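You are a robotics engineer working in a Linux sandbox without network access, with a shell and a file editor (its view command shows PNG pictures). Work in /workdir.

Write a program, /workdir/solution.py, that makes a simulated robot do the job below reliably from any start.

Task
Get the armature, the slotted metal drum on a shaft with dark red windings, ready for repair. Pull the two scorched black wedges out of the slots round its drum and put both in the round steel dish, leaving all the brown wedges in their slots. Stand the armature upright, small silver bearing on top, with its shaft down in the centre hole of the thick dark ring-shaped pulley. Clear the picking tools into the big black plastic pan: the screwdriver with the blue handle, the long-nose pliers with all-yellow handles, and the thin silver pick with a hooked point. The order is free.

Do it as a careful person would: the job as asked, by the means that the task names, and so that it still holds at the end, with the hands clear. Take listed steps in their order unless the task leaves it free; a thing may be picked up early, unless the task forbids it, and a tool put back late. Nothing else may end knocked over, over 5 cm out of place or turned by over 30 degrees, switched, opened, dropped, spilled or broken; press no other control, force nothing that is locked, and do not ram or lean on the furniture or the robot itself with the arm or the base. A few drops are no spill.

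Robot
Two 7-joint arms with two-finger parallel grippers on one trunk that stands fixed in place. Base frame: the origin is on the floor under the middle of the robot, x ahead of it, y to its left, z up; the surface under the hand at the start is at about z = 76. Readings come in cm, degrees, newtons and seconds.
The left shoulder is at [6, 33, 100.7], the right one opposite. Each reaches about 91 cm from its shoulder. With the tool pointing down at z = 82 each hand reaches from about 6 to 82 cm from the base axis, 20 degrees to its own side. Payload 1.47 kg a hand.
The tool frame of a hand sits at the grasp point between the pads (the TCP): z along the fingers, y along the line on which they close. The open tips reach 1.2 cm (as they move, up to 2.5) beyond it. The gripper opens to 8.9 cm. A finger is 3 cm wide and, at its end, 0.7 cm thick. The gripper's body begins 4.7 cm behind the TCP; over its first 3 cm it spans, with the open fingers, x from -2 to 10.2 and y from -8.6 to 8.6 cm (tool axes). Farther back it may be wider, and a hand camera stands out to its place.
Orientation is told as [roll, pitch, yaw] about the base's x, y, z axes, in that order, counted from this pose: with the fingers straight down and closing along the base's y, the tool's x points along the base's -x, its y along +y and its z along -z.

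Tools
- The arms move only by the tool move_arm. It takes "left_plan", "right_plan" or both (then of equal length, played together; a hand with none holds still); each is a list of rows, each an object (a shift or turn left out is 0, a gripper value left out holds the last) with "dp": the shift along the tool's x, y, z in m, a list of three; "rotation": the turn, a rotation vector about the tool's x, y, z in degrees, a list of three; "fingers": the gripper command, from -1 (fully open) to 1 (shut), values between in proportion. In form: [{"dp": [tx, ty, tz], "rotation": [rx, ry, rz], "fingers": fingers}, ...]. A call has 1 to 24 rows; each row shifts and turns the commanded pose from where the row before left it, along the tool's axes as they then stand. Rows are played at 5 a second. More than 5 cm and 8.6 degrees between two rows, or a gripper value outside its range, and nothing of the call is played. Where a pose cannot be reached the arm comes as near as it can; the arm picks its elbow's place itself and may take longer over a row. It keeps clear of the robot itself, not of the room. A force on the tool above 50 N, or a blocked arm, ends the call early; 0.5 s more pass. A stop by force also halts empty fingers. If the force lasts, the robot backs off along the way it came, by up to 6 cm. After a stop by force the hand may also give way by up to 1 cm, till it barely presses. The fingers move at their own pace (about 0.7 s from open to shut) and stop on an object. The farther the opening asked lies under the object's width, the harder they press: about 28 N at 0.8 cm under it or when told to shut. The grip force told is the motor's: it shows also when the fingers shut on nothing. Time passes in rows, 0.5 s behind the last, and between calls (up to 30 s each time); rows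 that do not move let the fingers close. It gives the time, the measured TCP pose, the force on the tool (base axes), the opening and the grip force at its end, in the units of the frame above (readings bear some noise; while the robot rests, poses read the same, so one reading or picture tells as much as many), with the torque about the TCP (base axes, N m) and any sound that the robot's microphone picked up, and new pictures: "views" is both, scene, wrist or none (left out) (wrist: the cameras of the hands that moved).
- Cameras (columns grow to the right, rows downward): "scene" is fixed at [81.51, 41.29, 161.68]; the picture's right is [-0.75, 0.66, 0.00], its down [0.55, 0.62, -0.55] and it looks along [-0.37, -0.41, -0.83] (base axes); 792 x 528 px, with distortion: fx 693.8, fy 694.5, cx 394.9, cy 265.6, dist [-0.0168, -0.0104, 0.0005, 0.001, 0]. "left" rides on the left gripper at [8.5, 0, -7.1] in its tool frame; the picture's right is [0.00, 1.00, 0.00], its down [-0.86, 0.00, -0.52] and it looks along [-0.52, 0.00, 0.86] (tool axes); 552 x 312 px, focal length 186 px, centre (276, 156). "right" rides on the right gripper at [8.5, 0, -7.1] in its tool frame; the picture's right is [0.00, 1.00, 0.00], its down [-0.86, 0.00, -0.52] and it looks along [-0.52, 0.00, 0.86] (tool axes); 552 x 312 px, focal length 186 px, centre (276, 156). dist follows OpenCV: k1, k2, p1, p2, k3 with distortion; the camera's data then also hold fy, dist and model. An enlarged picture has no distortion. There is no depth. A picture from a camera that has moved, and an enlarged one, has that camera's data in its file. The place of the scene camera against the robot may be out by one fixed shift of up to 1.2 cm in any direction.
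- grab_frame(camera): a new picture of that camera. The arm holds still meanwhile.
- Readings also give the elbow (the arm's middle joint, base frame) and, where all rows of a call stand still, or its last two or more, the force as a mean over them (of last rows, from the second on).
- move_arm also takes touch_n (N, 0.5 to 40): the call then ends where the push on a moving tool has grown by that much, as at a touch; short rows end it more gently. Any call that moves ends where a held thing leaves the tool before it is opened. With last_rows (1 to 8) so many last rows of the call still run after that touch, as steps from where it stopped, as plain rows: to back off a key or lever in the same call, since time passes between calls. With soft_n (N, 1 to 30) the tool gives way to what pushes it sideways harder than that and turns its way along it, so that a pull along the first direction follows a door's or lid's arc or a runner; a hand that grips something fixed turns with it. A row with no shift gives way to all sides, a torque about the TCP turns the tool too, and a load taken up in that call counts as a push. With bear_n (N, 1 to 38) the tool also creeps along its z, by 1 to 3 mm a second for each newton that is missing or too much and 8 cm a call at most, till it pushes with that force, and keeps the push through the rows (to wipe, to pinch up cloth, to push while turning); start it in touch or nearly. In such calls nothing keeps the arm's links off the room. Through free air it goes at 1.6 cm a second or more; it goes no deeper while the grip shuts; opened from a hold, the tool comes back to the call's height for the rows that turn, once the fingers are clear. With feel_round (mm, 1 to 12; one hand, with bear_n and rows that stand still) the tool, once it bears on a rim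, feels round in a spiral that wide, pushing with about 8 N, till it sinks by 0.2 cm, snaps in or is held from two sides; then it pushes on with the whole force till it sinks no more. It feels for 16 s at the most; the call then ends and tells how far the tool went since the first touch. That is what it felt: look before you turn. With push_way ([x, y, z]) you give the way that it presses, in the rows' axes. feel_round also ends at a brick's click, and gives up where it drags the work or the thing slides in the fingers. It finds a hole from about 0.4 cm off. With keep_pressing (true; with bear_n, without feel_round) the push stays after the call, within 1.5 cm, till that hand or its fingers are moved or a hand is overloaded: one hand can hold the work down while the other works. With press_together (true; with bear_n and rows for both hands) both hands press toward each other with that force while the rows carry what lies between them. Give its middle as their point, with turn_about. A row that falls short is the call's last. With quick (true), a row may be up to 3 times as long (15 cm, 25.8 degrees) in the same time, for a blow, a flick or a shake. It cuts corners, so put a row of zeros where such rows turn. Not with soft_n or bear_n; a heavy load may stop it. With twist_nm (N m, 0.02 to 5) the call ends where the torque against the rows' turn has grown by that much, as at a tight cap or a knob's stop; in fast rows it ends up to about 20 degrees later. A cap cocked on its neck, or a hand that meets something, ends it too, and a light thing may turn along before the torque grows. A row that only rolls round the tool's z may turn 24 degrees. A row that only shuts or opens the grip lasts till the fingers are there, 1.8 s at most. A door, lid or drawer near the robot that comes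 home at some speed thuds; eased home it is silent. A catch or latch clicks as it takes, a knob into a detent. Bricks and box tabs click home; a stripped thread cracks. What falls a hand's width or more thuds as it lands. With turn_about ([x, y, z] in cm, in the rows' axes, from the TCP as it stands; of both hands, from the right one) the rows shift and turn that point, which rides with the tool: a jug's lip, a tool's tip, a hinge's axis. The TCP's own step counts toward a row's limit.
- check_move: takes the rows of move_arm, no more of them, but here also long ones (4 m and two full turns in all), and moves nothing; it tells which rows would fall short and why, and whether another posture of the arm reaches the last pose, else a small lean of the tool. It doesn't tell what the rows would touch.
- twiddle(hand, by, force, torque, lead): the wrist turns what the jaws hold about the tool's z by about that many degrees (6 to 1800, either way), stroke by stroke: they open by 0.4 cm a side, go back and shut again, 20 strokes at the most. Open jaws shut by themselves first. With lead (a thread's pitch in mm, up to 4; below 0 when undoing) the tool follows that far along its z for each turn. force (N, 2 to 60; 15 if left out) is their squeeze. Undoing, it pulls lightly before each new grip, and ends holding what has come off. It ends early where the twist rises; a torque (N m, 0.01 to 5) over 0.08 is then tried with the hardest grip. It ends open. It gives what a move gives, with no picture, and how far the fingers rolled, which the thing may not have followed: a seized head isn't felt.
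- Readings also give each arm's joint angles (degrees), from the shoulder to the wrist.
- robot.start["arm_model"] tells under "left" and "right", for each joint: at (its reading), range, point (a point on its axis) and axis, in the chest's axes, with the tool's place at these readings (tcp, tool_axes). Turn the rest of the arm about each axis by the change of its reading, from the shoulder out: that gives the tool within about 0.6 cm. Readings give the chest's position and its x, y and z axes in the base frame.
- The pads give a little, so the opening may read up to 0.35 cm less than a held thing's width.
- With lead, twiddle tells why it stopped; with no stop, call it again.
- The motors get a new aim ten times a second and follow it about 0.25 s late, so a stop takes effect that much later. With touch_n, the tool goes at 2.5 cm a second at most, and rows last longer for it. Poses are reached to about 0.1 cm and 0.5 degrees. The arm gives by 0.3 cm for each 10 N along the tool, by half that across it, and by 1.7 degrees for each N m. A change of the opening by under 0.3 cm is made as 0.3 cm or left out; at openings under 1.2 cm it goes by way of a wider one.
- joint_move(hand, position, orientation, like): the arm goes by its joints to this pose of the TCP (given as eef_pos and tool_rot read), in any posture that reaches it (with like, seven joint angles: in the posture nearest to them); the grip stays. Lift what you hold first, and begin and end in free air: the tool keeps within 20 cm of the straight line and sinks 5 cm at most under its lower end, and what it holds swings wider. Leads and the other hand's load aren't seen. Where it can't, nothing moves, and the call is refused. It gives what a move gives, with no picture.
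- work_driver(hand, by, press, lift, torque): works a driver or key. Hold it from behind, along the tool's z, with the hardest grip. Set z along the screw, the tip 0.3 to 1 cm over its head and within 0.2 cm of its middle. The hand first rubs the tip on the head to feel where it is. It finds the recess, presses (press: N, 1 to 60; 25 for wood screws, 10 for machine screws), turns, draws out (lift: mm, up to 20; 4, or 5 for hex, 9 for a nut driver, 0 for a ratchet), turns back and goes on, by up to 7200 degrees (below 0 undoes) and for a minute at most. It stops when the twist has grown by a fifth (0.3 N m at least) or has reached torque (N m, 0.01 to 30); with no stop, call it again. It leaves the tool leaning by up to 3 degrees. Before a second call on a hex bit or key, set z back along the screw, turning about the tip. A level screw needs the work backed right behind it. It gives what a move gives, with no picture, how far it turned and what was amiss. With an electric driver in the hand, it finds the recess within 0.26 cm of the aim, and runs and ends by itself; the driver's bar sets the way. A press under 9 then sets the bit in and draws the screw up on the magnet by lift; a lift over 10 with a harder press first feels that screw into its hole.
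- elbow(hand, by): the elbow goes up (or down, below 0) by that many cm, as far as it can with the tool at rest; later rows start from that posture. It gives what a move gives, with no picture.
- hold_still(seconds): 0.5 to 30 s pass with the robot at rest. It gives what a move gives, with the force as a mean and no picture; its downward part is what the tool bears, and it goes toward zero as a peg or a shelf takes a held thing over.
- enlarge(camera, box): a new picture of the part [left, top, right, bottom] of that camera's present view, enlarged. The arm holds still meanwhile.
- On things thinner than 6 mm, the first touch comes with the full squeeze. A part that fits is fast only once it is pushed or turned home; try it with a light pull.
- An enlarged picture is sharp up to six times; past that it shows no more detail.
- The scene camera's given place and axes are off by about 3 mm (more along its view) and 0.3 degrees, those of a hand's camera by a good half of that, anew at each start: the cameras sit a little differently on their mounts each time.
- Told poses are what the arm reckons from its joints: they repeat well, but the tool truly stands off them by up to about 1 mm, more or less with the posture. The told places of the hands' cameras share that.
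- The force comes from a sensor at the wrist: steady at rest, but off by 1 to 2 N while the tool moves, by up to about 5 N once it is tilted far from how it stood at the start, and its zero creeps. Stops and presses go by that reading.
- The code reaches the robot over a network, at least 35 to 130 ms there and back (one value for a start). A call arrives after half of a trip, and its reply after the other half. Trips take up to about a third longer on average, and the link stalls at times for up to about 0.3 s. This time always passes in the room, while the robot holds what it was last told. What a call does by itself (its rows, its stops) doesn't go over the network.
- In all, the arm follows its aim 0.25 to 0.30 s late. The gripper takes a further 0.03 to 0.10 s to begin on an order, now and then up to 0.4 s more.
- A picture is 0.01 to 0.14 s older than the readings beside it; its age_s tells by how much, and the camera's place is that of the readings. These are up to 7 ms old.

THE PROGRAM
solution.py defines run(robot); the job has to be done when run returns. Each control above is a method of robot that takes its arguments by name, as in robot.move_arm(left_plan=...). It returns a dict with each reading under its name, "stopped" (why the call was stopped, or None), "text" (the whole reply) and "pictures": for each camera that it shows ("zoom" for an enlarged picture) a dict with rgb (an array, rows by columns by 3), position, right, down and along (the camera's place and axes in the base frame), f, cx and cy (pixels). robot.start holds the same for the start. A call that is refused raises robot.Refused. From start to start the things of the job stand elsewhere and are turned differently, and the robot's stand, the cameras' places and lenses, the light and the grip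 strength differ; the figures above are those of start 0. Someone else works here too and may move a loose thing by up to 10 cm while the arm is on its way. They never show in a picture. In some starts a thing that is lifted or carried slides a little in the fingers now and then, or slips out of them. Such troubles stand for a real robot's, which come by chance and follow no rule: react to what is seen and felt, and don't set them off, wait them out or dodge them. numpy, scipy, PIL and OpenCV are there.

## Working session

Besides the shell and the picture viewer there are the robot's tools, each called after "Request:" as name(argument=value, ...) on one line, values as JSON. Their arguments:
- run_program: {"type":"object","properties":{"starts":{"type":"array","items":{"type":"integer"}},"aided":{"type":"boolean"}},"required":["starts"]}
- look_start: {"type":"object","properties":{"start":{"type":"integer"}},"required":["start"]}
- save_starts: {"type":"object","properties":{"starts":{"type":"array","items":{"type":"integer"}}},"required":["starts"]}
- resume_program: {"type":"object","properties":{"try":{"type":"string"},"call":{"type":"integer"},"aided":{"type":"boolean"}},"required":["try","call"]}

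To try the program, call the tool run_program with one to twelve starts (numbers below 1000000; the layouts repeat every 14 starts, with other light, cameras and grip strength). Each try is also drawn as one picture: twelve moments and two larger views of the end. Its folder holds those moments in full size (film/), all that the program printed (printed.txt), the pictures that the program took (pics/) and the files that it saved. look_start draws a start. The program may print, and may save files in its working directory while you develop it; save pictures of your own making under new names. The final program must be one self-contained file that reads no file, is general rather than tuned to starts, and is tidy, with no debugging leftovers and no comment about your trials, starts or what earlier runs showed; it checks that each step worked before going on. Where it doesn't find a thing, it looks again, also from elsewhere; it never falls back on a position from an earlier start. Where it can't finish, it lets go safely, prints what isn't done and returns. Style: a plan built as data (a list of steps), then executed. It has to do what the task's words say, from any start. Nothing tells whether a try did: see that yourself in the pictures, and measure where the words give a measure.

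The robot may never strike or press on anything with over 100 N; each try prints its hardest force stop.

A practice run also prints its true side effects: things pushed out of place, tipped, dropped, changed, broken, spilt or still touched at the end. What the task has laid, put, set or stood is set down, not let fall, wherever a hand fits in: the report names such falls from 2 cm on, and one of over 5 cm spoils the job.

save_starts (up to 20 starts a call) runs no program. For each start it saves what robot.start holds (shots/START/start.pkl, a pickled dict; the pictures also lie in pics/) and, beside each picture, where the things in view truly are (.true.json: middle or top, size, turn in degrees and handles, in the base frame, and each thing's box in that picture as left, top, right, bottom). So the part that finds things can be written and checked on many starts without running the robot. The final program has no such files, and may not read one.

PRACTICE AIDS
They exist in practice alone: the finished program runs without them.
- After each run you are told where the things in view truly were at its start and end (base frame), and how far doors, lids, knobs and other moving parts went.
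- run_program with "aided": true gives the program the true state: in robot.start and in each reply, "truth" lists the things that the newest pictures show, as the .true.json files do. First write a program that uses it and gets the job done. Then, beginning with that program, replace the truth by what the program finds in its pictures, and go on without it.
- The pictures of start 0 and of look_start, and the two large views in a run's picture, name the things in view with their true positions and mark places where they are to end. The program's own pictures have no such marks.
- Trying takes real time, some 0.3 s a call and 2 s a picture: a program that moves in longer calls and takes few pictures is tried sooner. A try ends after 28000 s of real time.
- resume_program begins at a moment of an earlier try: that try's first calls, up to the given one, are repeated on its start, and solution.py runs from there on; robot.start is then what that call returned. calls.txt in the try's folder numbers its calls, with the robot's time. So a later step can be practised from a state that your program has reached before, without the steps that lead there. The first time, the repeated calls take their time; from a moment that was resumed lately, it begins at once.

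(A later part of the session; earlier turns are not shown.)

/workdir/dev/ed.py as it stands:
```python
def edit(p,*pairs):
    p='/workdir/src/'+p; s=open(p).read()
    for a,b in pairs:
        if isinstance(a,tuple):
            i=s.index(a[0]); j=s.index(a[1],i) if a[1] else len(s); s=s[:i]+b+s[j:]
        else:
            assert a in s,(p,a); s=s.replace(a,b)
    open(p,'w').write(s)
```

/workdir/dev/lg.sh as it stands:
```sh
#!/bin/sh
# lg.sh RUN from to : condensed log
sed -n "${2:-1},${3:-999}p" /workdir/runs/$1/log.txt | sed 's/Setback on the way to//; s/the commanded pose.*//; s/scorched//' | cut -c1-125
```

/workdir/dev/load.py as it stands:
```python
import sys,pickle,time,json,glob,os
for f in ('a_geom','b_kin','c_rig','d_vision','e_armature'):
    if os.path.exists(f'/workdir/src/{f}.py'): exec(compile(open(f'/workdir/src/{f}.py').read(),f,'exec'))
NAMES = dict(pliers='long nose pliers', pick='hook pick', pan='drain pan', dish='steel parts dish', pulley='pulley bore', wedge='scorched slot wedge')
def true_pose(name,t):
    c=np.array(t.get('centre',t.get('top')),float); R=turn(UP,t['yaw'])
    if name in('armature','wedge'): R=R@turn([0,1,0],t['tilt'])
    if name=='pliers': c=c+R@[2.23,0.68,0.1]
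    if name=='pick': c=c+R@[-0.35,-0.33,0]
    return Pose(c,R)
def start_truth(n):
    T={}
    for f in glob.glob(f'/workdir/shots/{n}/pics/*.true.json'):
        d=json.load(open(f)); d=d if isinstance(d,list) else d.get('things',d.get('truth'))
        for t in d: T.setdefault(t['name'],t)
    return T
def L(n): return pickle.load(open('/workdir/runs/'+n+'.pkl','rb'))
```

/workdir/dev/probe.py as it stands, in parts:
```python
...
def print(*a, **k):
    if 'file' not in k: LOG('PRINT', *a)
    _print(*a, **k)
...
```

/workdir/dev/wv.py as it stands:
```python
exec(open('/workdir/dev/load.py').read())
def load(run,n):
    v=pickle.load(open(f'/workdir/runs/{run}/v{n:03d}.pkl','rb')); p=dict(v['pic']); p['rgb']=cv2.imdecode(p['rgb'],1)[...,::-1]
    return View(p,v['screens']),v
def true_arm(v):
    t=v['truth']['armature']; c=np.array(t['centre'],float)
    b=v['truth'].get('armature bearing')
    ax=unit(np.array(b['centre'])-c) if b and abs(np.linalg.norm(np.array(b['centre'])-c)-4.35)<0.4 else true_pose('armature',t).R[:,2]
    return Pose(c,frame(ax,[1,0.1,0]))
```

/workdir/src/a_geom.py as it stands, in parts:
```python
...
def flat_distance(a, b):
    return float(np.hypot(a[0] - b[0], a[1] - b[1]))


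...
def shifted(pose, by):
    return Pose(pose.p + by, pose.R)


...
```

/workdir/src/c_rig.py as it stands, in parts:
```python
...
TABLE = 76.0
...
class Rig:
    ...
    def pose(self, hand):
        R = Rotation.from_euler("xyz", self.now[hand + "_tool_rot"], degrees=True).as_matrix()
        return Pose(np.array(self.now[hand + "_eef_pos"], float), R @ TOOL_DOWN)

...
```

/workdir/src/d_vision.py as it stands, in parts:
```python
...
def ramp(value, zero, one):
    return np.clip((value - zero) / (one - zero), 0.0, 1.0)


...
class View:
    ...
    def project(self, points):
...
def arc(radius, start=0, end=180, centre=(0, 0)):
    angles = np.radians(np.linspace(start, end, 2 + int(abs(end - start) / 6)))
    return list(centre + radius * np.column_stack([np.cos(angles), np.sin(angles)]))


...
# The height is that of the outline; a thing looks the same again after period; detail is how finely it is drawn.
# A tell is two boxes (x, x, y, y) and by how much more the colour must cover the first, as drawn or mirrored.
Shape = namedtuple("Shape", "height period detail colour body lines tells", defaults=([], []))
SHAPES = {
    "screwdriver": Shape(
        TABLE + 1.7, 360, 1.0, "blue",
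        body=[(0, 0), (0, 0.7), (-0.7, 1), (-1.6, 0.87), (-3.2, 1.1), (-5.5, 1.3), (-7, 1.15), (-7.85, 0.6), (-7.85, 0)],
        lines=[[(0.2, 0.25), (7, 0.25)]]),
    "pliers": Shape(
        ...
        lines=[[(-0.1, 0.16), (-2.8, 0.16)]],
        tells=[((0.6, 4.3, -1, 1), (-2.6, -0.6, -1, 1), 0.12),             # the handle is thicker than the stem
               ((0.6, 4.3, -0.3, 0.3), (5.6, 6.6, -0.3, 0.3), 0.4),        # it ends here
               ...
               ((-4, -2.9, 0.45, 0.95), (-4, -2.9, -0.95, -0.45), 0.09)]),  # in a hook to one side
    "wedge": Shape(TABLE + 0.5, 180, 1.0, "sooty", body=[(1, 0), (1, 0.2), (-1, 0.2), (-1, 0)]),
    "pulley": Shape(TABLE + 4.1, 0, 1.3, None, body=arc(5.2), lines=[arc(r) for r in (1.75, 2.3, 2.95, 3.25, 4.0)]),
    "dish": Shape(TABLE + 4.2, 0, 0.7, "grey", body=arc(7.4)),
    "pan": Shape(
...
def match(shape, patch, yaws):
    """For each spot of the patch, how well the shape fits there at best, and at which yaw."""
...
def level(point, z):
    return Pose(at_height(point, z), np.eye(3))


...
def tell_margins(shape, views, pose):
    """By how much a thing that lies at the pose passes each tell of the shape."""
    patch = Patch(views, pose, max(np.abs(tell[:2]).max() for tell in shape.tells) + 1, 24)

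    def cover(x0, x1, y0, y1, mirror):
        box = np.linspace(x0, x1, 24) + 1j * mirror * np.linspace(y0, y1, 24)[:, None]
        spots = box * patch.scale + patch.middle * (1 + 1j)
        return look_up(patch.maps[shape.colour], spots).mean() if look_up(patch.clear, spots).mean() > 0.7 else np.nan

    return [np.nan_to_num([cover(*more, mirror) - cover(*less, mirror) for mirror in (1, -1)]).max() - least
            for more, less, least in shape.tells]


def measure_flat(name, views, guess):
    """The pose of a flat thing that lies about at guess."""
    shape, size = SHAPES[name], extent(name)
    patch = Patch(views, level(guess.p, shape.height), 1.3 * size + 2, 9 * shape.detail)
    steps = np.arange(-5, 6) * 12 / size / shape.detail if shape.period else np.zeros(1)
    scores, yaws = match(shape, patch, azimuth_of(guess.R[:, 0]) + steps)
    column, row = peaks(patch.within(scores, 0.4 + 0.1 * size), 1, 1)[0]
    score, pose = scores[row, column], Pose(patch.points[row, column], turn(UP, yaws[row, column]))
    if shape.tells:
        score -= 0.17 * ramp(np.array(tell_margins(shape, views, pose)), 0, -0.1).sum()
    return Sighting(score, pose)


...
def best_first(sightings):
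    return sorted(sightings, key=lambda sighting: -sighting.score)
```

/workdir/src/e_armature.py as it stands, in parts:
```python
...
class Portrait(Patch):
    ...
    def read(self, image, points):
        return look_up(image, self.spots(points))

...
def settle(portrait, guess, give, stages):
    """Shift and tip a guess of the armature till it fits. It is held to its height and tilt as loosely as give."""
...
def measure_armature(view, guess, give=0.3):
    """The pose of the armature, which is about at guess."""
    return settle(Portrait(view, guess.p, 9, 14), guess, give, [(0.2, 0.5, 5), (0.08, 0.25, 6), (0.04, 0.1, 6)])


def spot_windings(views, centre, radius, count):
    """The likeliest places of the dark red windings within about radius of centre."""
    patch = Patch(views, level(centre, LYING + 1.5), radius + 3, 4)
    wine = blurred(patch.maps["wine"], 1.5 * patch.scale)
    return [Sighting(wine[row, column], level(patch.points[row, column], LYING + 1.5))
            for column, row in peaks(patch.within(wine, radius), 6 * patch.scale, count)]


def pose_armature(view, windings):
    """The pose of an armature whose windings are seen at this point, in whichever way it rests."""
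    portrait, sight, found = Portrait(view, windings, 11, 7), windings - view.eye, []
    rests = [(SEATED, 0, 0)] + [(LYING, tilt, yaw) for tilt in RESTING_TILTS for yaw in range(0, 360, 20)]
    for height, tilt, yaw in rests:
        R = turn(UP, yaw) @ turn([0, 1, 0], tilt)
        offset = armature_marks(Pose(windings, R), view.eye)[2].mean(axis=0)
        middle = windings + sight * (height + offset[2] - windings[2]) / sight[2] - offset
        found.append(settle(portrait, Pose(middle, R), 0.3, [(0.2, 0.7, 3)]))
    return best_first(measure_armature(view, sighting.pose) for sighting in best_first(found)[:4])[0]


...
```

Request:
run_program(starts=[39,44,52,59], aided=true)

```text
start 39: the program ran to its end; ended at 684 s after 427 calls; force stops 0; side effects: none; picture: runs/015_start39/film.png
truly, at the start (base frame, cm): steel parts dish middle [40.1, -37.0, 78.1], turned 112.0 degrees; scorched slot wedge middle [66.6, 2.0, 83.3], turned -132.0 degrees; armature middle [67.7, 0.2, 80.2], turned -132.0 degrees; pulley bore top [80.2, 3.1, 76.8], turned -90.0 degrees; screwdriver middle [72.0, -20.1, 77.8], turned 17.0 degrees; drain pan middle [35.0, -7.5, 78.9], turned -60.0 degrees; long nose pliers middle [74.5, -24.1, 77.0], turned 14.0 degrees; hook pick middle [64.7, 6.9, 76.9], turned -32.0 degrees; armature bearing middle [65.4, -2.4, 82.9], turned to -0.0 degrees (shut 0.0, open 360.0); extension bar middle [66.4, -5.6, 77.0], turned -164.0 degrees
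truly, at the end (base frame, cm): scorched slot wedge middle [78.4, -1.0, 87.0], turned 118.0 degrees; steel parts dish middle [40.1, -37.0, 78.1], turned 112.0 degrees; scorched slot wedge middle [80.8, 0.9, 87.0], turned 118.0 degrees; armature middle [77.7, 2.4, 85.6], turned 118.0 degrees; pulley bore top [80.4, 3.1, 76.8], turned -90.0 degrees; screwdriver middle [72.0, -20.1, 77.8], turned 17.0 degrees; drain pan middle [35.0, -7.5, 78.9], turned -60.0 degrees; long nose pliers middle [74.5, -24.1, 77.0], turned 14.0 degrees; hook pick middle [64.7, 6.9, 76.9], turned -32.0 degrees
truly, parts that move: armature bearing turns from 0 (shut) to 360 (open) degrees: -0 at the start, -8 to -0 on the way, -2.6 at the end; compressor shaft turns from 0 (shut) to 360 (open) degrees: -0 at the start, -0 to -0 on the way, -0 at the end; long nose pliers handle turns from 0 (shut) to 32 (open) degrees: 0 at the start, 0 to 0 on the way, 0 at the end; puller tip slides from -50 (shut) to 20 (open) mm: -0 at the start, -0 to -0 on the way, -0 at the end; pulley bearing turns from 0 (shut) to 360 (open) degrees: -0 at the start, -0 to -0 on the way, 0 at the end; puller left jaw turns from -8 (shut) to 30 (open) degrees: -0 at the start, -0 to -0 on the way, -0 at the end; puller right jaw turns from -8 (shut) to 30 (open) degrees: -0 at the start, -0 to -0 on the way, -0 at the end
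Setback on the way to 'the armature stands upright in the pulley': the armature slipped out of the fingers.
Setback on the way to 'the armature stands upright in the pulley': the armature slipped out of the fingers.
Setback on the way to 'the armature stands upright in the pulley': the armature slipped out of the fingers.
Setback on the way to 'the armature stands upright in the pulley': the armature slipped out of the fingers.
Setback on the way to 'the armature stands upright in the pulley': the armature has been moved.
Setback on the way to 'the armature stands upright in the pulley': the armature is not where it should be.
Setback on the way to 'the armature stands upright in the pulley': the armature has been moved.
Setback on the way to 'the armature stands upright in the pulley': the armature is not where it should be.
Setback on the way to 'the armature stands upright in the pulley': the armature is not where it should be.
Setback on the way to 'the armature stands upright in the pulley': the armature is not where it should be.
Setback on the way to 'the armature stands upright in the pulley': the armature is not where it should be.
Setback on the way to 'the armature stands upright in the pulley': the armature has been moved.
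Setback on the way to 'the armature stands upright in the pulley': the armature is not where it should be.
Not done: the armature stands upright in the pulley.

start 44: the program ran to its end; ended at 200 s after 131 calls; force stops 0; side effects: none; picture: runs/015_start44/film.png
truly, at the start (base frame, cm): scorched slot wedge middle [64.1, 5.1, 83.7], turned -132.0 degrees; steel parts dish middle [35.9, -14.0, 78.1], turned -19.0 degrees; scorched slot wedge middle [61.6, 7.0, 83.3], turned -132.0 degrees; armature middle [62.7, 5.2, 80.2], turned -132.0 degrees; pulley bore top [75.2, 8.1, 76.8], turned -90.0 degrees; screwdriver middle [67.0, -15.1, 77.8], turned 17.0 degrees; drain pan middle [31.1, 25.3, 78.9], turned 52.0 degrees; long nose pliers middle [69.5, -19.1, 77.0], turned 14.0 degrees; hook pick middle [59.7, 11.9, 76.9], turned -32.0 degrees; compressor shaft middle [57.6, 25.4, 87.8], turned to -0.0 degrees (shut 0.0, open 360.0); compressor middle [58.0, 26.1, 82.0], turned -90.0 degrees; socket wrench middle [53.4, 15.0, 76.8], turned 4.0 degrees; slot wedge middle [63.3, 7.5, 82.8], turned -132.0 degrees; armature bearing middle [60.4, 2.6, 82.9], turned to -0.0 degrees (shut 0.0, open 360.0); slot wedge middle [64.2, 6.8, 82.9], turned -132.0 degrees; cold chisel middle [62.9, 18.3, 77.0], turned 1.0 degrees
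truly, at the end (base frame, cm): scorched slot wedge middle [69.4, 7.5, 87.0], turned 29.0 degrees; steel parts dish middle [35.9, -14.0, 78.1], turned -19.0 degrees; scorched slot wedge middle [71.3, 5.0, 87.0], turned 29.0 degrees; armature middle [72.8, 8.1, 85.6], turned 29.0 degrees; pulley bore top [75.2, 8.1, 76.8], turned -90.0 degrees; screwdriver middle [67.0, -15.1, 77.8], turned 17.0 degrees; drain pan middle [31.1, 25.3, 78.9], turned 52.0 degrees; long nose pliers middle [69.5, -19.1, 77.0], turned 14.0 degrees; hook pick middle [59.7, 11.9, 76.9], turned -32.0 degrees
truly, parts that move: compressor shaft turns from 0 (shut) to 360 (open) degrees: -0 at the start, -0 to -0 on the way, -0 at the end; armature bearing turns from 0 (shut) to 360 (open) degrees: -0 at the start, -0.2 to -0 on the way, -0.2 at the end; long nose pliers handle turns from 0 (shut) to 32 (open) degrees: 0 at the start, 0 to 0 on the way, 0 at the end; puller tip slides from -50 (shut) to 20 (open) mm: -0 at the start, -0 to -0 on the way, -0 at the end; puller right jaw turns from -8 (shut) to 30 (open) degrees: -0 at the start, -0 to -0 on the way, -0 at the end; pulley bearing turns from 0 (shut) to 360 (open) degrees: -0 at the start, -0 to -0 on the way, -0 at the end
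Setback on the way to 'the armature stands upright in the pulley': the armature slipped out of the fingers.
Setback on the way to 'the armature stands upright in the pulley': the armature slipped out of the fingers.
Setback on the way to 'the armature stands upright in the pulley': the armature is not where it should be.
The job is done.

start 52: the program ran to its end; ended at 321 s after 197 calls; force stops 0; side effects: none; picture: runs/015_start52/film.png
truly, at the start (base frame, cm): scorched slot wedge middle [69.1, 10.1, 83.7], turned -132.0 degrees; steel parts dish middle [43.1, -28.2, 78.1], turned -20.0 degrees; scorched slot wedge middle [66.6, 12.0, 83.3], turned -132.0 degrees; armature middle [67.7, 10.2, 80.2], turned -132.0 degrees; pulley bore top [80.2, 13.1, 76.8], turned -90.0 degrees; screwdriver middle [72.0, -10.1, 77.8], turned 17.0 degrees; drain pan middle [36.2, 40.8, 78.9], turned -50.0 degrees; long nose pliers middle [74.5, -14.1, 77.0], turned 14.0 degrees; hook pick middle [64.7, 16.9, 76.9], turned -32.0 degrees; compressor shaft middle [62.6, 30.4, 87.8], turned to -0.0 degrees (shut 0.0, open 360.0); armature bearing middle [65.4, 7.6, 82.9], turned to -0.0 degrees (shut 0.0, open 360.0); deep socket middle [69.2, 0.5, 77.3], turned -129.0 degrees; extension bar middle [66.4, 4.4, 77.0], turned -164.0 degrees; long nose pliers handle middle [73.2, -12.8, 77.0], turned to 0.0 degrees (shut 0.0, open 32.0); slot wedge middle [69.2, 11.8, 82.9], turned -132.0 degrees; compressor middle [63.0, 31.1, 82.0], turned -90.0 degrees
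truly, at the end (base frame, cm): scorched slot wedge middle [83.6, 14.0, 83.7], turned -152.0 degrees; steel parts dish middle [43.1, -28.2, 78.1], turned -20.0 degrees; scorched slot wedge middle [81.7, 16.5, 83.7], turned -152.0 degrees; armature middle [80.2, 13.4, 82.3], turned -152.0 degrees; pulley bore top [80.2, 13.1, 76.8], turned -90.0 degrees; screwdriver middle [72.0, -10.1, 77.8], turned 17.0 degrees; drain pan middle [36.2, 40.8, 78.9], turned -50.0 degrees; long nose pliers middle [74.5, -14.1, 77.0], turned 14.0 degrees; hook pick middle [64.7, 16.9, 76.9], turned -32.0 degrees
truly, parts that move: compressor shaft turns from 0 (shut) to 360 (open) degrees: -0 at the start, -0 to -0 on the way, -0 at the end; armature bearing turns from 0 (shut) to 360 (open) degrees: -0 at the start, -4 to 0.1 on the way, -3.7 at the end; long nose pliers handle turns from 0 (shut) to 32 (open) degrees: 0 at the start, 0 to 0 on the way, 0 at the end; puller tip slides from -50 (shut) to 20 (open) mm: -0 at the start, -0 to -0 on the way, -0 at the end; puller right jaw turns from -8 (shut) to 30 (open) degrees: -0 at the start, -0 to -0 on the way, -0 at the end; pulley bearing turns from 0 (shut) to 360 (open) degrees: -0 at the start, -0 to -0 on the way, -0 at the end
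Setback on the way to 'the armature stands upright in the pulley': the armature slipped out of the fingers.
Setback on the way to 'the armature stands upright in the pulley': the armature slipped out of the fingers.
Setback on the way to 'the armature stands upright in the pulley': the armature slipped out of the fingers.
Setback on the way to 'the armature stands upright in the pulley': the armature slipped out of the fingers.
The job is done.

start 59: the program ran to its end; ended at 449 s after 245 calls; force stops 0; side effects: none; picture: runs/015_start59/film.png
truly, at the start (base frame, cm): scorched slot wedge middle [64.1, -4.9, 83.7], turned -132.0 degrees; steel parts dish middle [34.4, -23.5, 78.1], turned -46.0 degrees; scorched slot wedge middle [61.6, -3.0, 83.3], turned -132.0 degrees; armature middle [62.7, -4.8, 80.2], turned -132.0 degrees; pulley bore top [75.2, -1.9, 76.8], turned -90.0 degrees; screwdriver middle [67.0, -25.1, 77.8], turned 17.0 degrees; drain pan middle [33.3, 24.6, 78.9], turned -89.0 degrees; long nose pliers middle [69.5, -29.1, 77.0], turned 14.0 degrees; hook pick middle [59.7, 1.9, 76.9], turned -32.0 degrees; compressor shaft middle [57.6, 15.4, 87.8], turned to -0.0 degrees (shut 0.0, open 360.0); compressor middle [58.0, 16.1, 82.0], turned -90.0 degrees; socket wrench middle [53.4, 5.0, 76.8], turned 4.0 degrees; cold chisel middle [62.9, 8.3, 77.0], turned 1.0 degrees; armature bearing middle [60.4, -7.4, 82.9], turned to -0.0 degrees (shut 0.0, open 360.0); slot wedge middle [65.4, -4.8, 82.4], turned -132.0 degrees; 8 mm spanner middle [66.1, 2.4, 76.7], turned 147.0 degrees
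truly, at the end (base frame, cm): scorched slot wedge middle [69.4, 3.7, 81.9], turned -140.0 degrees; steel parts dish middle [34.4, -23.5, 78.1], turned -46.0 degrees; scorched slot wedge middle [70.6, 0.9, 81.9], turned -140.0 degrees; armature middle [67.4, 1.1, 80.1], turned -140.0 degrees; pulley bore top [76.0, -1.4, 76.8], turned -97.0 degrees; screwdriver middle [67.0, -25.1, 77.8], turned 17.0 degrees; drain pan middle [33.3, 24.6, 78.9], turned -89.0 degrees; long nose pliers middle [69.5, -29.1, 77.0], turned 14.0 degrees; hook pick middle [56.9, -0.2, 77.3], turned -51.0 degrees
truly, parts that move: compressor shaft turns from 0 (shut) to 360 (open) degrees: -0 at the start, -0 to -0 on the way, -0 at the end; armature bearing turns from 0 (shut) to 360 (open) degrees: -0 at the start, -6 to 2 on the way, 1.3 at the end; long nose pliers handle turns from 0 (shut) to 32 (open) degrees: 0 at the start, 0 to 0 on the way, 0 at the end; puller tip slides from -50 (shut) to 20 (open) mm: -0 at the start, -0 to -0 on the way, -0 at the end; pulley bearing turns from 0 (shut) to 360 (open) degrees: -0 at the start, -0 to -0 on the way, -0 at the end; puller right jaw turns from -8 (shut) to 30 (open) degrees: -0 at the start, -0 to -0 on the way, -0 at the end
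Setback on the way to 'the armature stands upright in the pulley': the armature slipped out of the fingers.
Setback on the way to 'the armature stands upright in the pulley': the armature slid in the fingers instead of coming up.
Setback on the way to 'the armature stands upright in the pulley': the fingers met something on the way down.
Setback on the way to 'the armature stands upright in the pulley': the fingers met something on the way down.
Setback on the way to 'the armature stands upright in the pulley': the fingers met something on the way down.
Setback on the way to 'the armature stands upright in the pulley': the fingers met something on the way down.
Setback on the way to 'the armature stands upright in the pulley': the fingers met something on the way down.
Setback on the way to 'the armature stands upright in the pulley': the fingers met something on the way down.
Setback on the way to 'the armature stands upright in the pulley': the fingers met something on the way down.
Setback on the way to 'the armature stands upright in the pulley': the fingers met something on the way down.
Setback on the way to 'the armature stands upright in the pulley': the armature slid in the fingers instead of coming up.
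Setback on the way to 'the armature stands upright in the pulley': the armature slid in the fingers instead of coming up.
Setback on the way to 'the armature stands upright in the pulley': the fingers met something on the way down.
Setback on the way to 'the armature stands upright in the pulley': the fingers met something on the way down.
Not done: the armature stands upright in the pulley.
```

```bash
cd /workdir; for s in 39 44 52 59; do echo == $s; dev/lg.sh 015_start$s | grep "DROP\|~\|ROUTE\|STOP\|clasp\|v.* armature \|feel" | grep -v "err \[2[23]\.\|err \[31\." | sed 's/.*-> /   -> /; s/armature/a/' | cut -c1-70 | head -$([ $s = 59 ] && echo 36 || echo 34) | tr '\n' ';' | sed 's/;DROP/\nDROP/g; s/  */ /g'; echo; done
```

```text
== 39
 v6 a 0.31 err [19.37, -28.24, -0.19] 100.8; v9 a 0.29 err [2.37, -27.14, 0.13] 73.7; v10 a 0.56 err [0.16, -0.11, -0.14] 2.8;ROUTE a right (None, 45, True, 0, 161) t 60; clasp right 7.6 N 24.5
DROP a 3 of 4 at [67.79, 0.12, 80.8]; v14 a 0.58 err [0.08, -0.17, -0.25] 12.3;ROUTE a right (None, 37, True, 0, 186) t 103; clasp right 7.52 N 25.2; -> [68.9, -0.6, 85.4] 57.0 2
DROP a 3 of 6 at [73.18, 0.6, 87.01]; -> [55.3, -2.8, 79.8] 60.0 118; v22 a 0.43 err [-0.08, -0.3, -0.11] 78.4;ROUTE righting right (None, 90, True, 53, 0) t 143; clasp right 7.56 N 24.2; -> [68.7, 0.0, 80.2] 59.0 53; v24 a 0.58 err [-0.06, -0.19, -0.15] 69.8;ROUTE a right (None, 60, True, 0, 68) t 188; clasp right 7.56 N 25.3
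DROP a 2 of 4 at [68.57, -0.13, 80.9]; v28 a 0.58 err [-0.03, -0.28, -0.09] 69.6;ROUTE a left (None, 60, True, 0, 60) t 227; clasp left 7.56 N 25.4; -> [68.4, 0.3, 85.4] 119.0 0
DROP a 5 of 6 at [77.63, 2.29, 87.45]; -> [77.7, 2.4, 85.6] 119.0 0; v34 a 0.69 err [0.65, -0.3, -3.18] 4.1;ROUTE a right (220, 45, True, 0, -3) t 294; v41 a 0.57 err [0.27, -0.48, -3.24] 4.5; v43 a 0.57 err [0.29, -0.49, -3.32] 4.7;ROUTE a right (200, 45, True, 0, 17) t 342; v50 a 0.54 err [0.33, 0.19, -3.05] 8.2; v52 a 0.55 err [0.52, -0.43, -3.23] 2.2;ROUTE a right (180, 45, True, 0, 37) t 388;
== 44
 v9 a 0.3 err [2.53, -27.18, 0.11] 73.0; v10 a 0.58 err [0.11, 0.02, -0.32] 1.4;ROUTE a left (None, 45, True, 0, 161) t 58; clasp left 7.6 N 28.2; -> [63.4, 5.5, 84.7] 28.0 3
DROP a 2 of 6 at [65.53, 6.04, 87.65]; -> [65.5, 6.1, 82.0] 27.0 0; v16 a 0.7 err [-0.06, -0.04, 0.21] 1.0;ROUTE a left (200, 45, True, 0, 1) t 113; clasp left 7.56 N 28.2; -> [63.3, 8.1, 87.1] 28.0 0
DROP a 5 of 6 at [72.53, 8.04, 87.82]; -> [72.8, 8.1, 85.6] 29.0 0; v24 a 0.6 err [0.72, -0.66, -3.11] 4.6;ROUTE a right (220, 45, True, 0, -3) t 182; v32 a 0.44 err [-0.14, 0.02, -2.84] 6.2; v34 a 0.44 err [-0.35, 0.18, -2.99] 6.8; v35 a 0.48 err [0.77, 0.42, -3.09] 7.8;
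== 52
 v9 a 0.3 err [2.41, -27.24, 0.03] 72.2; v10 a 0.56 err [0.15, 0.06, -0.46] 1.6;ROUTE a left (None, 45, True, 0, 161) t 63; clasp left 7.56 N 27.9; -> [68.3, 10.8, 85.2] 29.0 1
DROP a 2 of 6 at [70.74, 11.25, 87.82]; -> [70.8, 11.1, 82.0] 29.0 0; v16 a 0.71 err [-0.17, -0.21, 0.02] 1.6;ROUTE a left (200, 45, True, 0, 1) t 116; clasp left 7.56 N 27.4
DROP a 2 of 4 at [70.68, 10.9, 82.71]; v22 a 0.72 err [-0.24, -0.25, -0.05] 1.2;ROUTE a left (180, 45, True, 0, -1) t 160; clasp left 7.52 N 27.6
DROP a 4 of 6 at [70.82, 10.74, 87.91]; v28 a 0.72 err [-0.18, -0.23, -0.06] 1.3;ROUTE a left (160, 45, True, 0, 4) t 206; feel left 0.15 z 87.74; clasp left 7.56 N 27.5; -> [68.4, 13.0, 87.5] 30.0 0
DROP a 1 of 6 at [68.15, 13.03, 87.93]; -> [62.3, 7.6, 80.3] -118.0 116; v36 a 0.57 err [-0.24, -0.4, -0.36] 17.9; v38 a 0.6 err [-0.25, -0.42, -0.49] 18.1;ROUTE righting left (None, 90, True, 53, 45) t 238; clasp left 7.52 N 27.8; -> [69.0, 9.7, 80.2] 73.0 53; v40 a 0.56 err [-0.17, -0.21, -0.41] 107.1;ROUTE a left (None, 53, True, 0, 130) t 279; clasp left 7.52 N 28.0; -> [68.7, 9.6, 85.3] -152.0 1; -> [80.2, 13.4, 82.3] -152.0 0; v46 a 0.75 err [-0.17, -0.33, -0.05] 1.0;
== 59
 v9 a 0.29 err [2.55, -27.13, 0.09] 73.2; v10 a 0.54 err [0.23, 0.06, -0.45] 4.8;ROUTE a left (None, 45, True, 0, 161) t 61; clasp left 7.56 N 27.8
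DROP a 32 of 34 at [62.2, -2.45, 84.74]; -> [67.2, 0.7, 80.4] -131.0 104; -> [56.9, -0.2, 77.3] -51.0 90; v14 a 0.53 err [0.44, 0.17, -0.72] 149.3; v16 a 0.54 err [0.37, 0.16, -0.53] 149.6;ROUTE righting left (None, 105, True, 53, 0) t 99; feel left 0.6 z 81.28; clasp left 7.6 N 27.9; feel left 4.21 z 81.71; v18 a 0.53 err [0.5, 0.25, -0.28] 118.8;ROUTE righting left (None, 120, True, 116, 90) t 130; feel left 1.18 z 81.29; v20 a 0.6 err [0.29, 0.14, -0.43] 111.7;ROUTE righting right (None, 135, True, 123, 90) t 159; feel right 1.04 z 81.07; v22 a 0.54 err [0.35, 0.07, -0.2] 118.4;ROUTE righting left (None, 120, False, 116, 90) t 187; feel left 0.74 z 81.29; v24 a 0.54 err [0.5, 0.27, -0.26] 117.8;ROUTE righting left (None, 120, True, 117, 90) t 211; feel left 1.07 z 81.28; v26 a 0.53 err [0.5, 0.26, -0.24] 118.8;ROUTE righting right (None, 120, True, 116, 90) t 237; feel right 1.09 z 81.32; v28 a 0.54 err [0.39, 0.07, -0.21] 118.3;ROUTE righting right (None, 135, True, 116, 90) t 258; feel right 0.94 z 81.09; v30 a 0.55 err [0.4, 0.06, -0.26] 118.2;ROUTE righting left (None, 135, True, 116, -135) t 286; feel left 0.8 z 81.03; v32 a 0.6 err [0.28, 0.12, -0.44] 111.7;ROUTE righting left (None, 135, True, 123, -135) t 309;
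```

View /workdir/runs/015_start59/film.png

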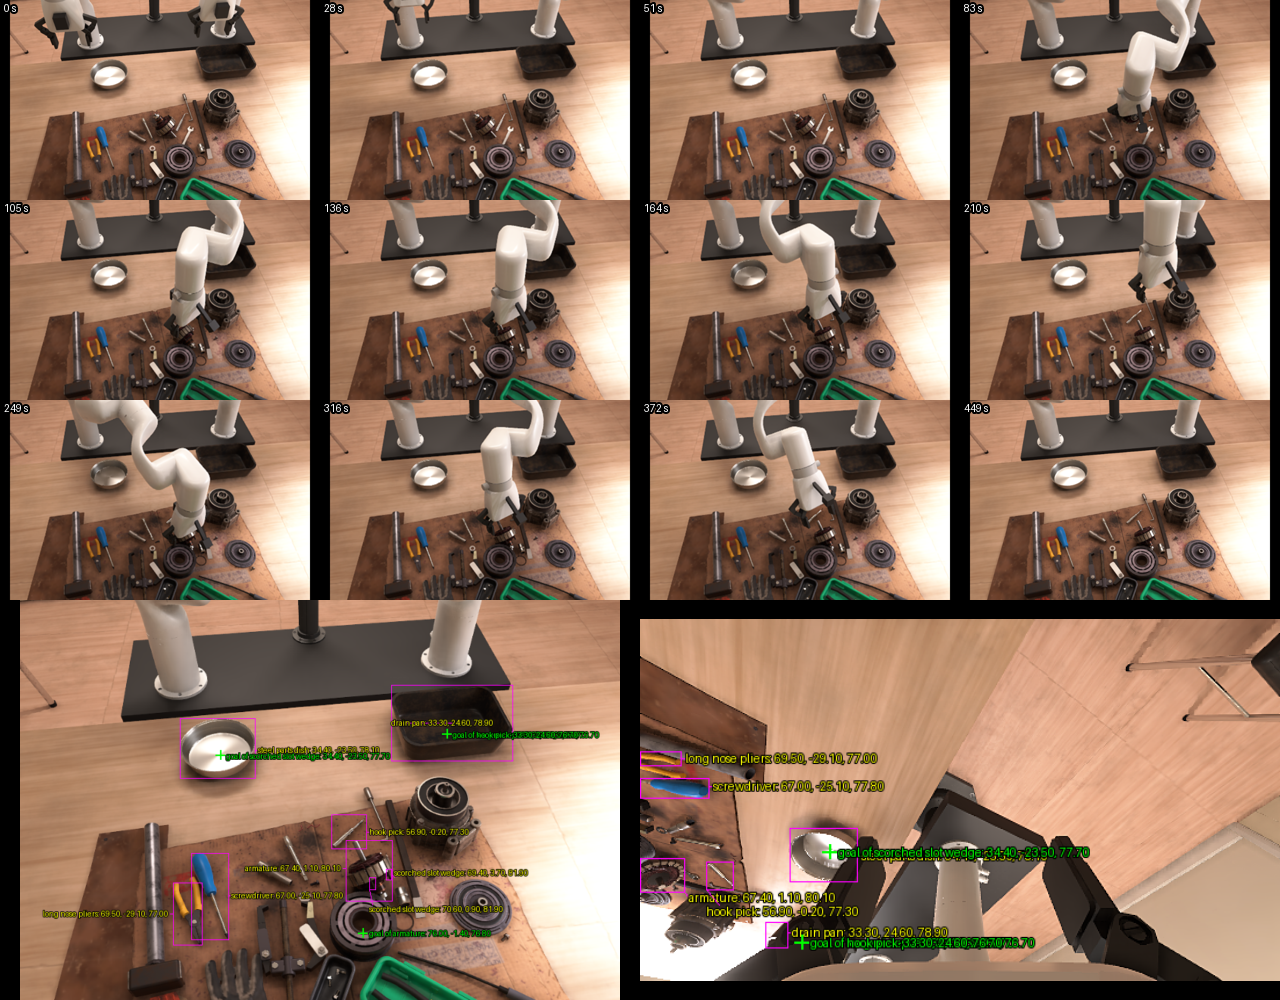

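```bash
cd /workdir; cat > /tmp/t.py <<'E'
import re,glob,numpy as np
rows=[]
for f in glob.glob('runs/01[2-5]*/log.txt'):
    for l in open(f):
        m=re.match(r'\s+v(\d+) pick (\S+) err \[(\S+), (\S+)\] (\S+) (.* .*)',l)
        if m and len(m[6].split())==5:
            mg=np.array(m[6].split(),float); r=np.clip(mg/-.1,0,1); base=float(m[2])+.17*r.sum()
            rows.append((np.hypot(float(m[3]),float(m[4]))<1 and abs(float(m[5]))<20,base,r,f[5:16],m[1],mg))
for W in ([.17]*5,[.25,.3,.3,.3,.1],[.3,.3,.3,.3,.12]):
    t=sorted((round(b-r@W,2),f,v) for ok,b,r,f,v,mg in rows if ok); n=sorted(((round(b-r@W,2),f,v,mg.tolist()) for ok,b,r,f,v,mg in rows if not ok),reverse=True)
    print(W,len(t),len(n),'\n true',[x[0] for x in t[:12]],'\n false',[x[0] for x in n[:12]],n[:2])
E
python3 /tmp/t.py
cat > /tmp/t2.py <<'E'
exec(open('/workdir/dev/wv.py').read())
SHAPES['rim']=Shape(TABLE+4.1,0,1.3,None,body=arc(5.2))
for run in sorted(glob.glob('/workdir/runs/01[3-5]_*')):
    out=[]
    for f in sorted(glob.glob(run+'/v*.pkl')):
        v=pickle.load(open(f,'rb')); c=' '.join(v['ctx'])
        if 'examine:armature' not in c or 'armature' not in v['seen']: continue
        t=v['truth']['armature']
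        if t['tilt']>10: continue
        view,v=load(os.path.basename(run),int(f[-7:-4]))
        p=np.array(t['centre'],float)
        px=view.project(p)
        if abs(px[0]-276)>100: continue
        s=measure_flat('rim',[view],level(p,80.1))
        out.append('z%.1f:%.2f'%(p[2],s.score))
    print(os.path.basename(run),*out[:9])
E
python3 /tmp/t2.py
```

```text
[0.17, 0.17, 0.17, 0.17, 0.17] 30 40 
 true [np.float64(0.44), np.float64(0.58), np.float64(0.65), np.float64(0.69), np.float64(0.69), np.float64(0.69), np.float64(0.69), np.float64(0.7), np.float64(0.7), np.float64(0.71), np.float64(0.71), np.float64(0.71)] 
 false [np.float64(0.59), np.float64(0.51), np.float64(0.51), np.float64(0.5), np.float64(0.49), np.float64(0.48), np.float64(0.48), np.float64(0.48), np.float64(0.48), np.float64(0.48), np.float64(0.47), np.float64(0.47)] [(np.float64(0.59), '014_start39', '62', [0.05, 0.59, 0.37, -0.2, 0.37]), (np.float64(0.51), '014_start39', '68', [-0.05, 0.6, 0.42, -0.08, 0.25])]
[0.25, 0.3, 0.3, 0.3, 0.1] 30 40 
 true [np.float64(0.37), np.float64(0.45), np.float64(0.65), np.float64(0.69), np.float64(0.69), np.float64(0.69), np.float64(0.69), np.float64(0.7), np.float64(0.7), np.float64(0.71), np.float64(0.71), np.float64(0.71)] 
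 false [np.float64(0.46), np.float64(0.41), np.float64(0.4), np.float64(0.4), np.float64(0.4), np.float64(0.4), np.float64(0.39), np.float64(0.39), np.float64(0.39), np.float64(0.38), np.float64(0.37), np.float64(0.37)] [(np.float64(0.46), '014_start39', '62', [0.05, 0.59, 0.37, -0.2, 0.37]), (np.float64(0.41), '014_start39', '78', [-0.22, 0.48, 0.38, 0.75, 0.46])]
[0.3, 0.3, 0.3, 0.3, 0.12] 30 40 
 true [np.float64(0.36), np.float64(0.45), np.float64(0.65), np.float64(0.69), np.float64(0.69), np.float64(0.69), np.float64(0.69), np.float64(0.7), np.float64(0.7), np.float64(0.71), np.float64(0.71), np.float64(0.71)] 
 false [np.float64(0.46), np.float64(0.37), np.float64(0.36), np.float64(0.35), np.float64(0.35), np.float64(0.35), np.float64(0.35), np.float64(0.35), np.float64(0.34), np.float64(0.34), np.float64(0.34), np.float64(0.34)] [(np.float64(0.46), '014_start39', '62', [0.05, 0.59, 0.37, -0.2, 0.37]), (np.float64(0.37), '014_start39', '86', [0.05, 0.59, 0.44, -0.16, 0.45])]
013_start0 z82.3:0.84 z82.3:0.85 z82.3:0.62 z82.3:0.63
013_start10 z82.3:0.75 z82.3:0.74 z82.3:0.75 z82.3:0.75 z83.8:0.30
013_start3 z82.3:0.74 z82.3:0.74 z82.3:0.78 z82.3:0.77
014_start21 z82.3:0.77 z82.3:0.77 z82.3:0.77 z82.3:0.77 z82.3:0.81 z82.3:0.80
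014_start24 z82.3:0.82 z82.3:0.82 z82.3:0.62 z82.3:0.83 z82.3:0.82
014_start30 z82.3:0.78 z82.3:0.78 z82.3:0.78 z82.3:0.78 z82.3:0.77 z82.3:0.77
014_start39 z82.3:0.78
015_start39 z85.6:0.32 z85.6:0.39 z85.6:0.39 z85.6:0.43 z85.6:0.41 z85.6:0.39 z85.6:0.39 z85.6:0.38 z85.6:0.38
015_start44 z82.0:0.21 z85.6:0.27 z85.6:0.33 z85.6:0.34 z85.6:0.33
015_start52 z82.0:0.16 z82.0:0.14 z82.0:0.13 z82.3:0.67
015_start59
```

```bash
cd /workdir; cat > /tmp/e.py <<'E'
import sys; sys.path.insert(0,'/workdir/dev')
from ed import edit
edit('d_vision.py',
('''# A tell is two boxes (x, x, y, y) and by how much more the colour must cover the first, as drawn or mirrored.
''','''# A tell is two boxes (x, x, y, y), by how much more the colour must cover the first, as drawn or mirrored,
# and what failing that takes off the score.
'''),
(('''        tells=[((0.6''','''    "wedge": Shape'''),'''        tells=[((0.6, 4.3, -1, 1), (-2.6, -0.6, -1, 1), 0.12, 0.3),              # the handle is thicker than the stem,
               ((0.6, 4.3, -0.3, 0.3), (5.6, 6.6, -0.3, 0.3), 0.4, 0.3),         # it ends here
               ((0.6, 4.3, -0.3, 0.3), (0.6, 4.3, 0.75, 1.2), 0.5, 0.3),         # and is no thicker;
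               ((-2.6, -0.6, -0.12, 0.12), (-5, -4.2, -0.2, 0.2), 0.25, 0.3),    # the stem ends there,
               ((-4, -2.9, 0.45, 0.95), (-4, -2.9, -0.95, -0.45), 0.09, 0.1)]),  # in a hook to one side
'''),
('''    "dish": Shape''','''    "pulley's rim": Shape(TABLE + 4.1, 0, 1.3, None, body=arc(5.2)),
    "dish": Shape'''),
("for more, less, least in shape.tells]","for more, less, least, _ in shape.tells]"),
("score -= 0.17 * ramp(np.array(tell_margins(shape, views, pose)), 0, -0.1).sum()","score -= ramp(np.array(tell_margins(shape, views, pose)), 0, -0.1) @ [tell[-1] for tell in shape.tells]"),
)
edit('e_armature.py',
('''    return best_first(measure_armature(view, sighting.pose) for sighting in best_first(found)[:4])[0]
''','''    lifts = [shifted(pose, sight * lift / sight[2]) for _, pose in best_first(found)[:4] for lift in (0, 1.7, 3.3)]
    found = [settle(portrait, pose, 0.3, [(0.15, 0.4, 4), (0.08, 0.2, 3)]) for pose in lifts]
    return best_first(measure_armature(view, sighting.pose) for sighting in best_first(found)[:4])[0]
'''),
('''"""The pose of an armature whose windings are seen at this point, in whichever way it rests."""''','''"""The pose of an armature whose windings are seen at this point, however it rests on the bench or on something."""'''),
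)
E
python3 /tmp/e.py; cat > /tmp/t2.py <<'E'
exec(open('/workdir/dev/wv.py').read())
t0=time.time(); N=0
for run in sorted(glob.glob('/workdir/runs/01[3-5]_*')):
    out=[]; last=None
    for f in sorted(glob.glob(run+'/v*.pkl')):
        v=pickle.load(open(f,'rb')); c=' '.join(v['ctx'])
        if 'examine:armature' not in c or 'armature' not in v['seen']: continue
        t=v['truth']['armature']; p=np.array(t['centre'],float)
        if last is not None and np.linalg.norm(p-last)<.5: continue
        view,v=load(os.path.basename(run),int(f[-7:-4]))
        px=view.project(p)
        if abs(px[0]-276)>90 or abs(px[1]-156)>60: continue
        last=p; N+=1
        s=pose_armature(view, spot_windings([view], p, 5, 1)[0].pose.p)
        out.append('[z%.1f t%d: %.2f dz%+.1f dxy%.1f t%d]'%(p[2],t['tilt'],s.score,s.pose.p[2]-p[2],flat_distance(s.pose.p,p),np.degrees(np.arccos(s.pose.R[2,2]))))
    print(os.path.basename(run)[1:],*out)
print((time.time()-t0)/N)
E
python3 /tmp/t2.py
```

```text
13_start0 [z80.2 t53: 0.59 dz-0.6 dxy0.3 t57] [z82.3 t0: 0.75 dz+0.2 dxy0.4 t0]
13_start10 [z80.2 t53: 0.56 dz-0.4 dxy0.2 t57] [z80.2 t53: 0.62 dz-0.4 dxy0.1 t54] [z82.3 t0: 0.75 dz+0.2 dxy0.2 t1] [z83.8 t0: 0.73 dz+0.1 dxy0.1 t1] [z81.3 t62: 0.45 dz+0.2 dxy0.0 t62]
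13_start3 [z80.2 t53: 0.58 dz-0.4 dxy0.5 t55] [z82.3 t0: 0.75 dz+0.1 dxy0.4 t0]
14_start21 [z80.2 t53: 0.59 dz-0.3 dxy0.3 t55] [z79.8 t118: 0.66 dz-0.1 dxy0.1 t117] [z79.7 t53: 0.66 dz+0.1 dxy0.2 t54] [z82.3 t0: 0.76 dz+0.2 dxy0.1 t0]
14_start24 [z80.2 t53: 0.59 dz-0.6 dxy0.3 t56] [z80.2 t53: 0.63 dz-0.0 dxy0.1 t54] [z80.2 t53: 0.61 dz-0.1 dxy0.2 t55] [z82.3 t0: 0.73 dz+0.1 dxy0.1 t1]
14_start30 [z80.2 t53: 0.59 dz-0.2 dxy0.3 t56] [z80.2 t53: 0.57 dz-0.3 dxy0.3 t54] [z82.3 t0: 0.76 dz+0.2 dxy0.0 t0] [z82.3 t0: 0.76 dz-0.0 dxy0.3 t1]
14_start39 [z80.2 t53: 0.55 dz-0.4 dxy0.2 t57] [z80.2 t53: 0.52 dz-0.0 dxy0.3 t56] [z80.3 t116: 0.56 dz-0.1 dxy0.2 t115] [z80.3 t90: 0.43 dz-0.0 dxy0.2 t89] [z82.3 t0: 0.75 dz+0.2 dxy0.3 t1]
15_start39 [z80.2 t53: 0.56 dz-0.2 dxy0.2 t56] [z80.2 t53: 0.58 dz-0.4 dxy0.2 t55] [z79.8 t118: 0.43 dz-0.0 dxy0.3 t116] [z80.2 t53: 0.58 dz-0.2 dxy0.2 t54] [z85.6 t0: 0.74 dz-0.3 dxy0.2 t0]
15_start44 [z80.2 t53: 0.57 dz-0.5 dxy0.2 t54] [z82.0 t0: 0.69 dz+0.2 dxy0.1 t0] [z85.6 t0: 0.70 dz+0.1 dxy0.1 t0]
15_start52 [z80.2 t53: 0.55 dz-0.6 dxy0.3 t56] [z82.0 t0: 0.71 dz-0.1 dxy0.3 t1] [z82.0 t0: 0.73 dz-0.1 dxy0.3 t1] [z80.3 t116: 0.61 dz-0.6 dxy0.5 t114] [z80.2 t53: 0.56 dz-0.5 dxy0.3 t55] [z82.3 t0: 0.75 dz+0.0 dxy0.4 t1]
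15_start59 [z80.2 t53: 0.54 dz-0.5 dxy0.3 t57] [z80.4 t104: 0.56 dz-0.6 dxy0.4 t102] [z80.1 t124: 0.54 dz-0.4 dxy0.6 t115]
1.1816923063854838
```

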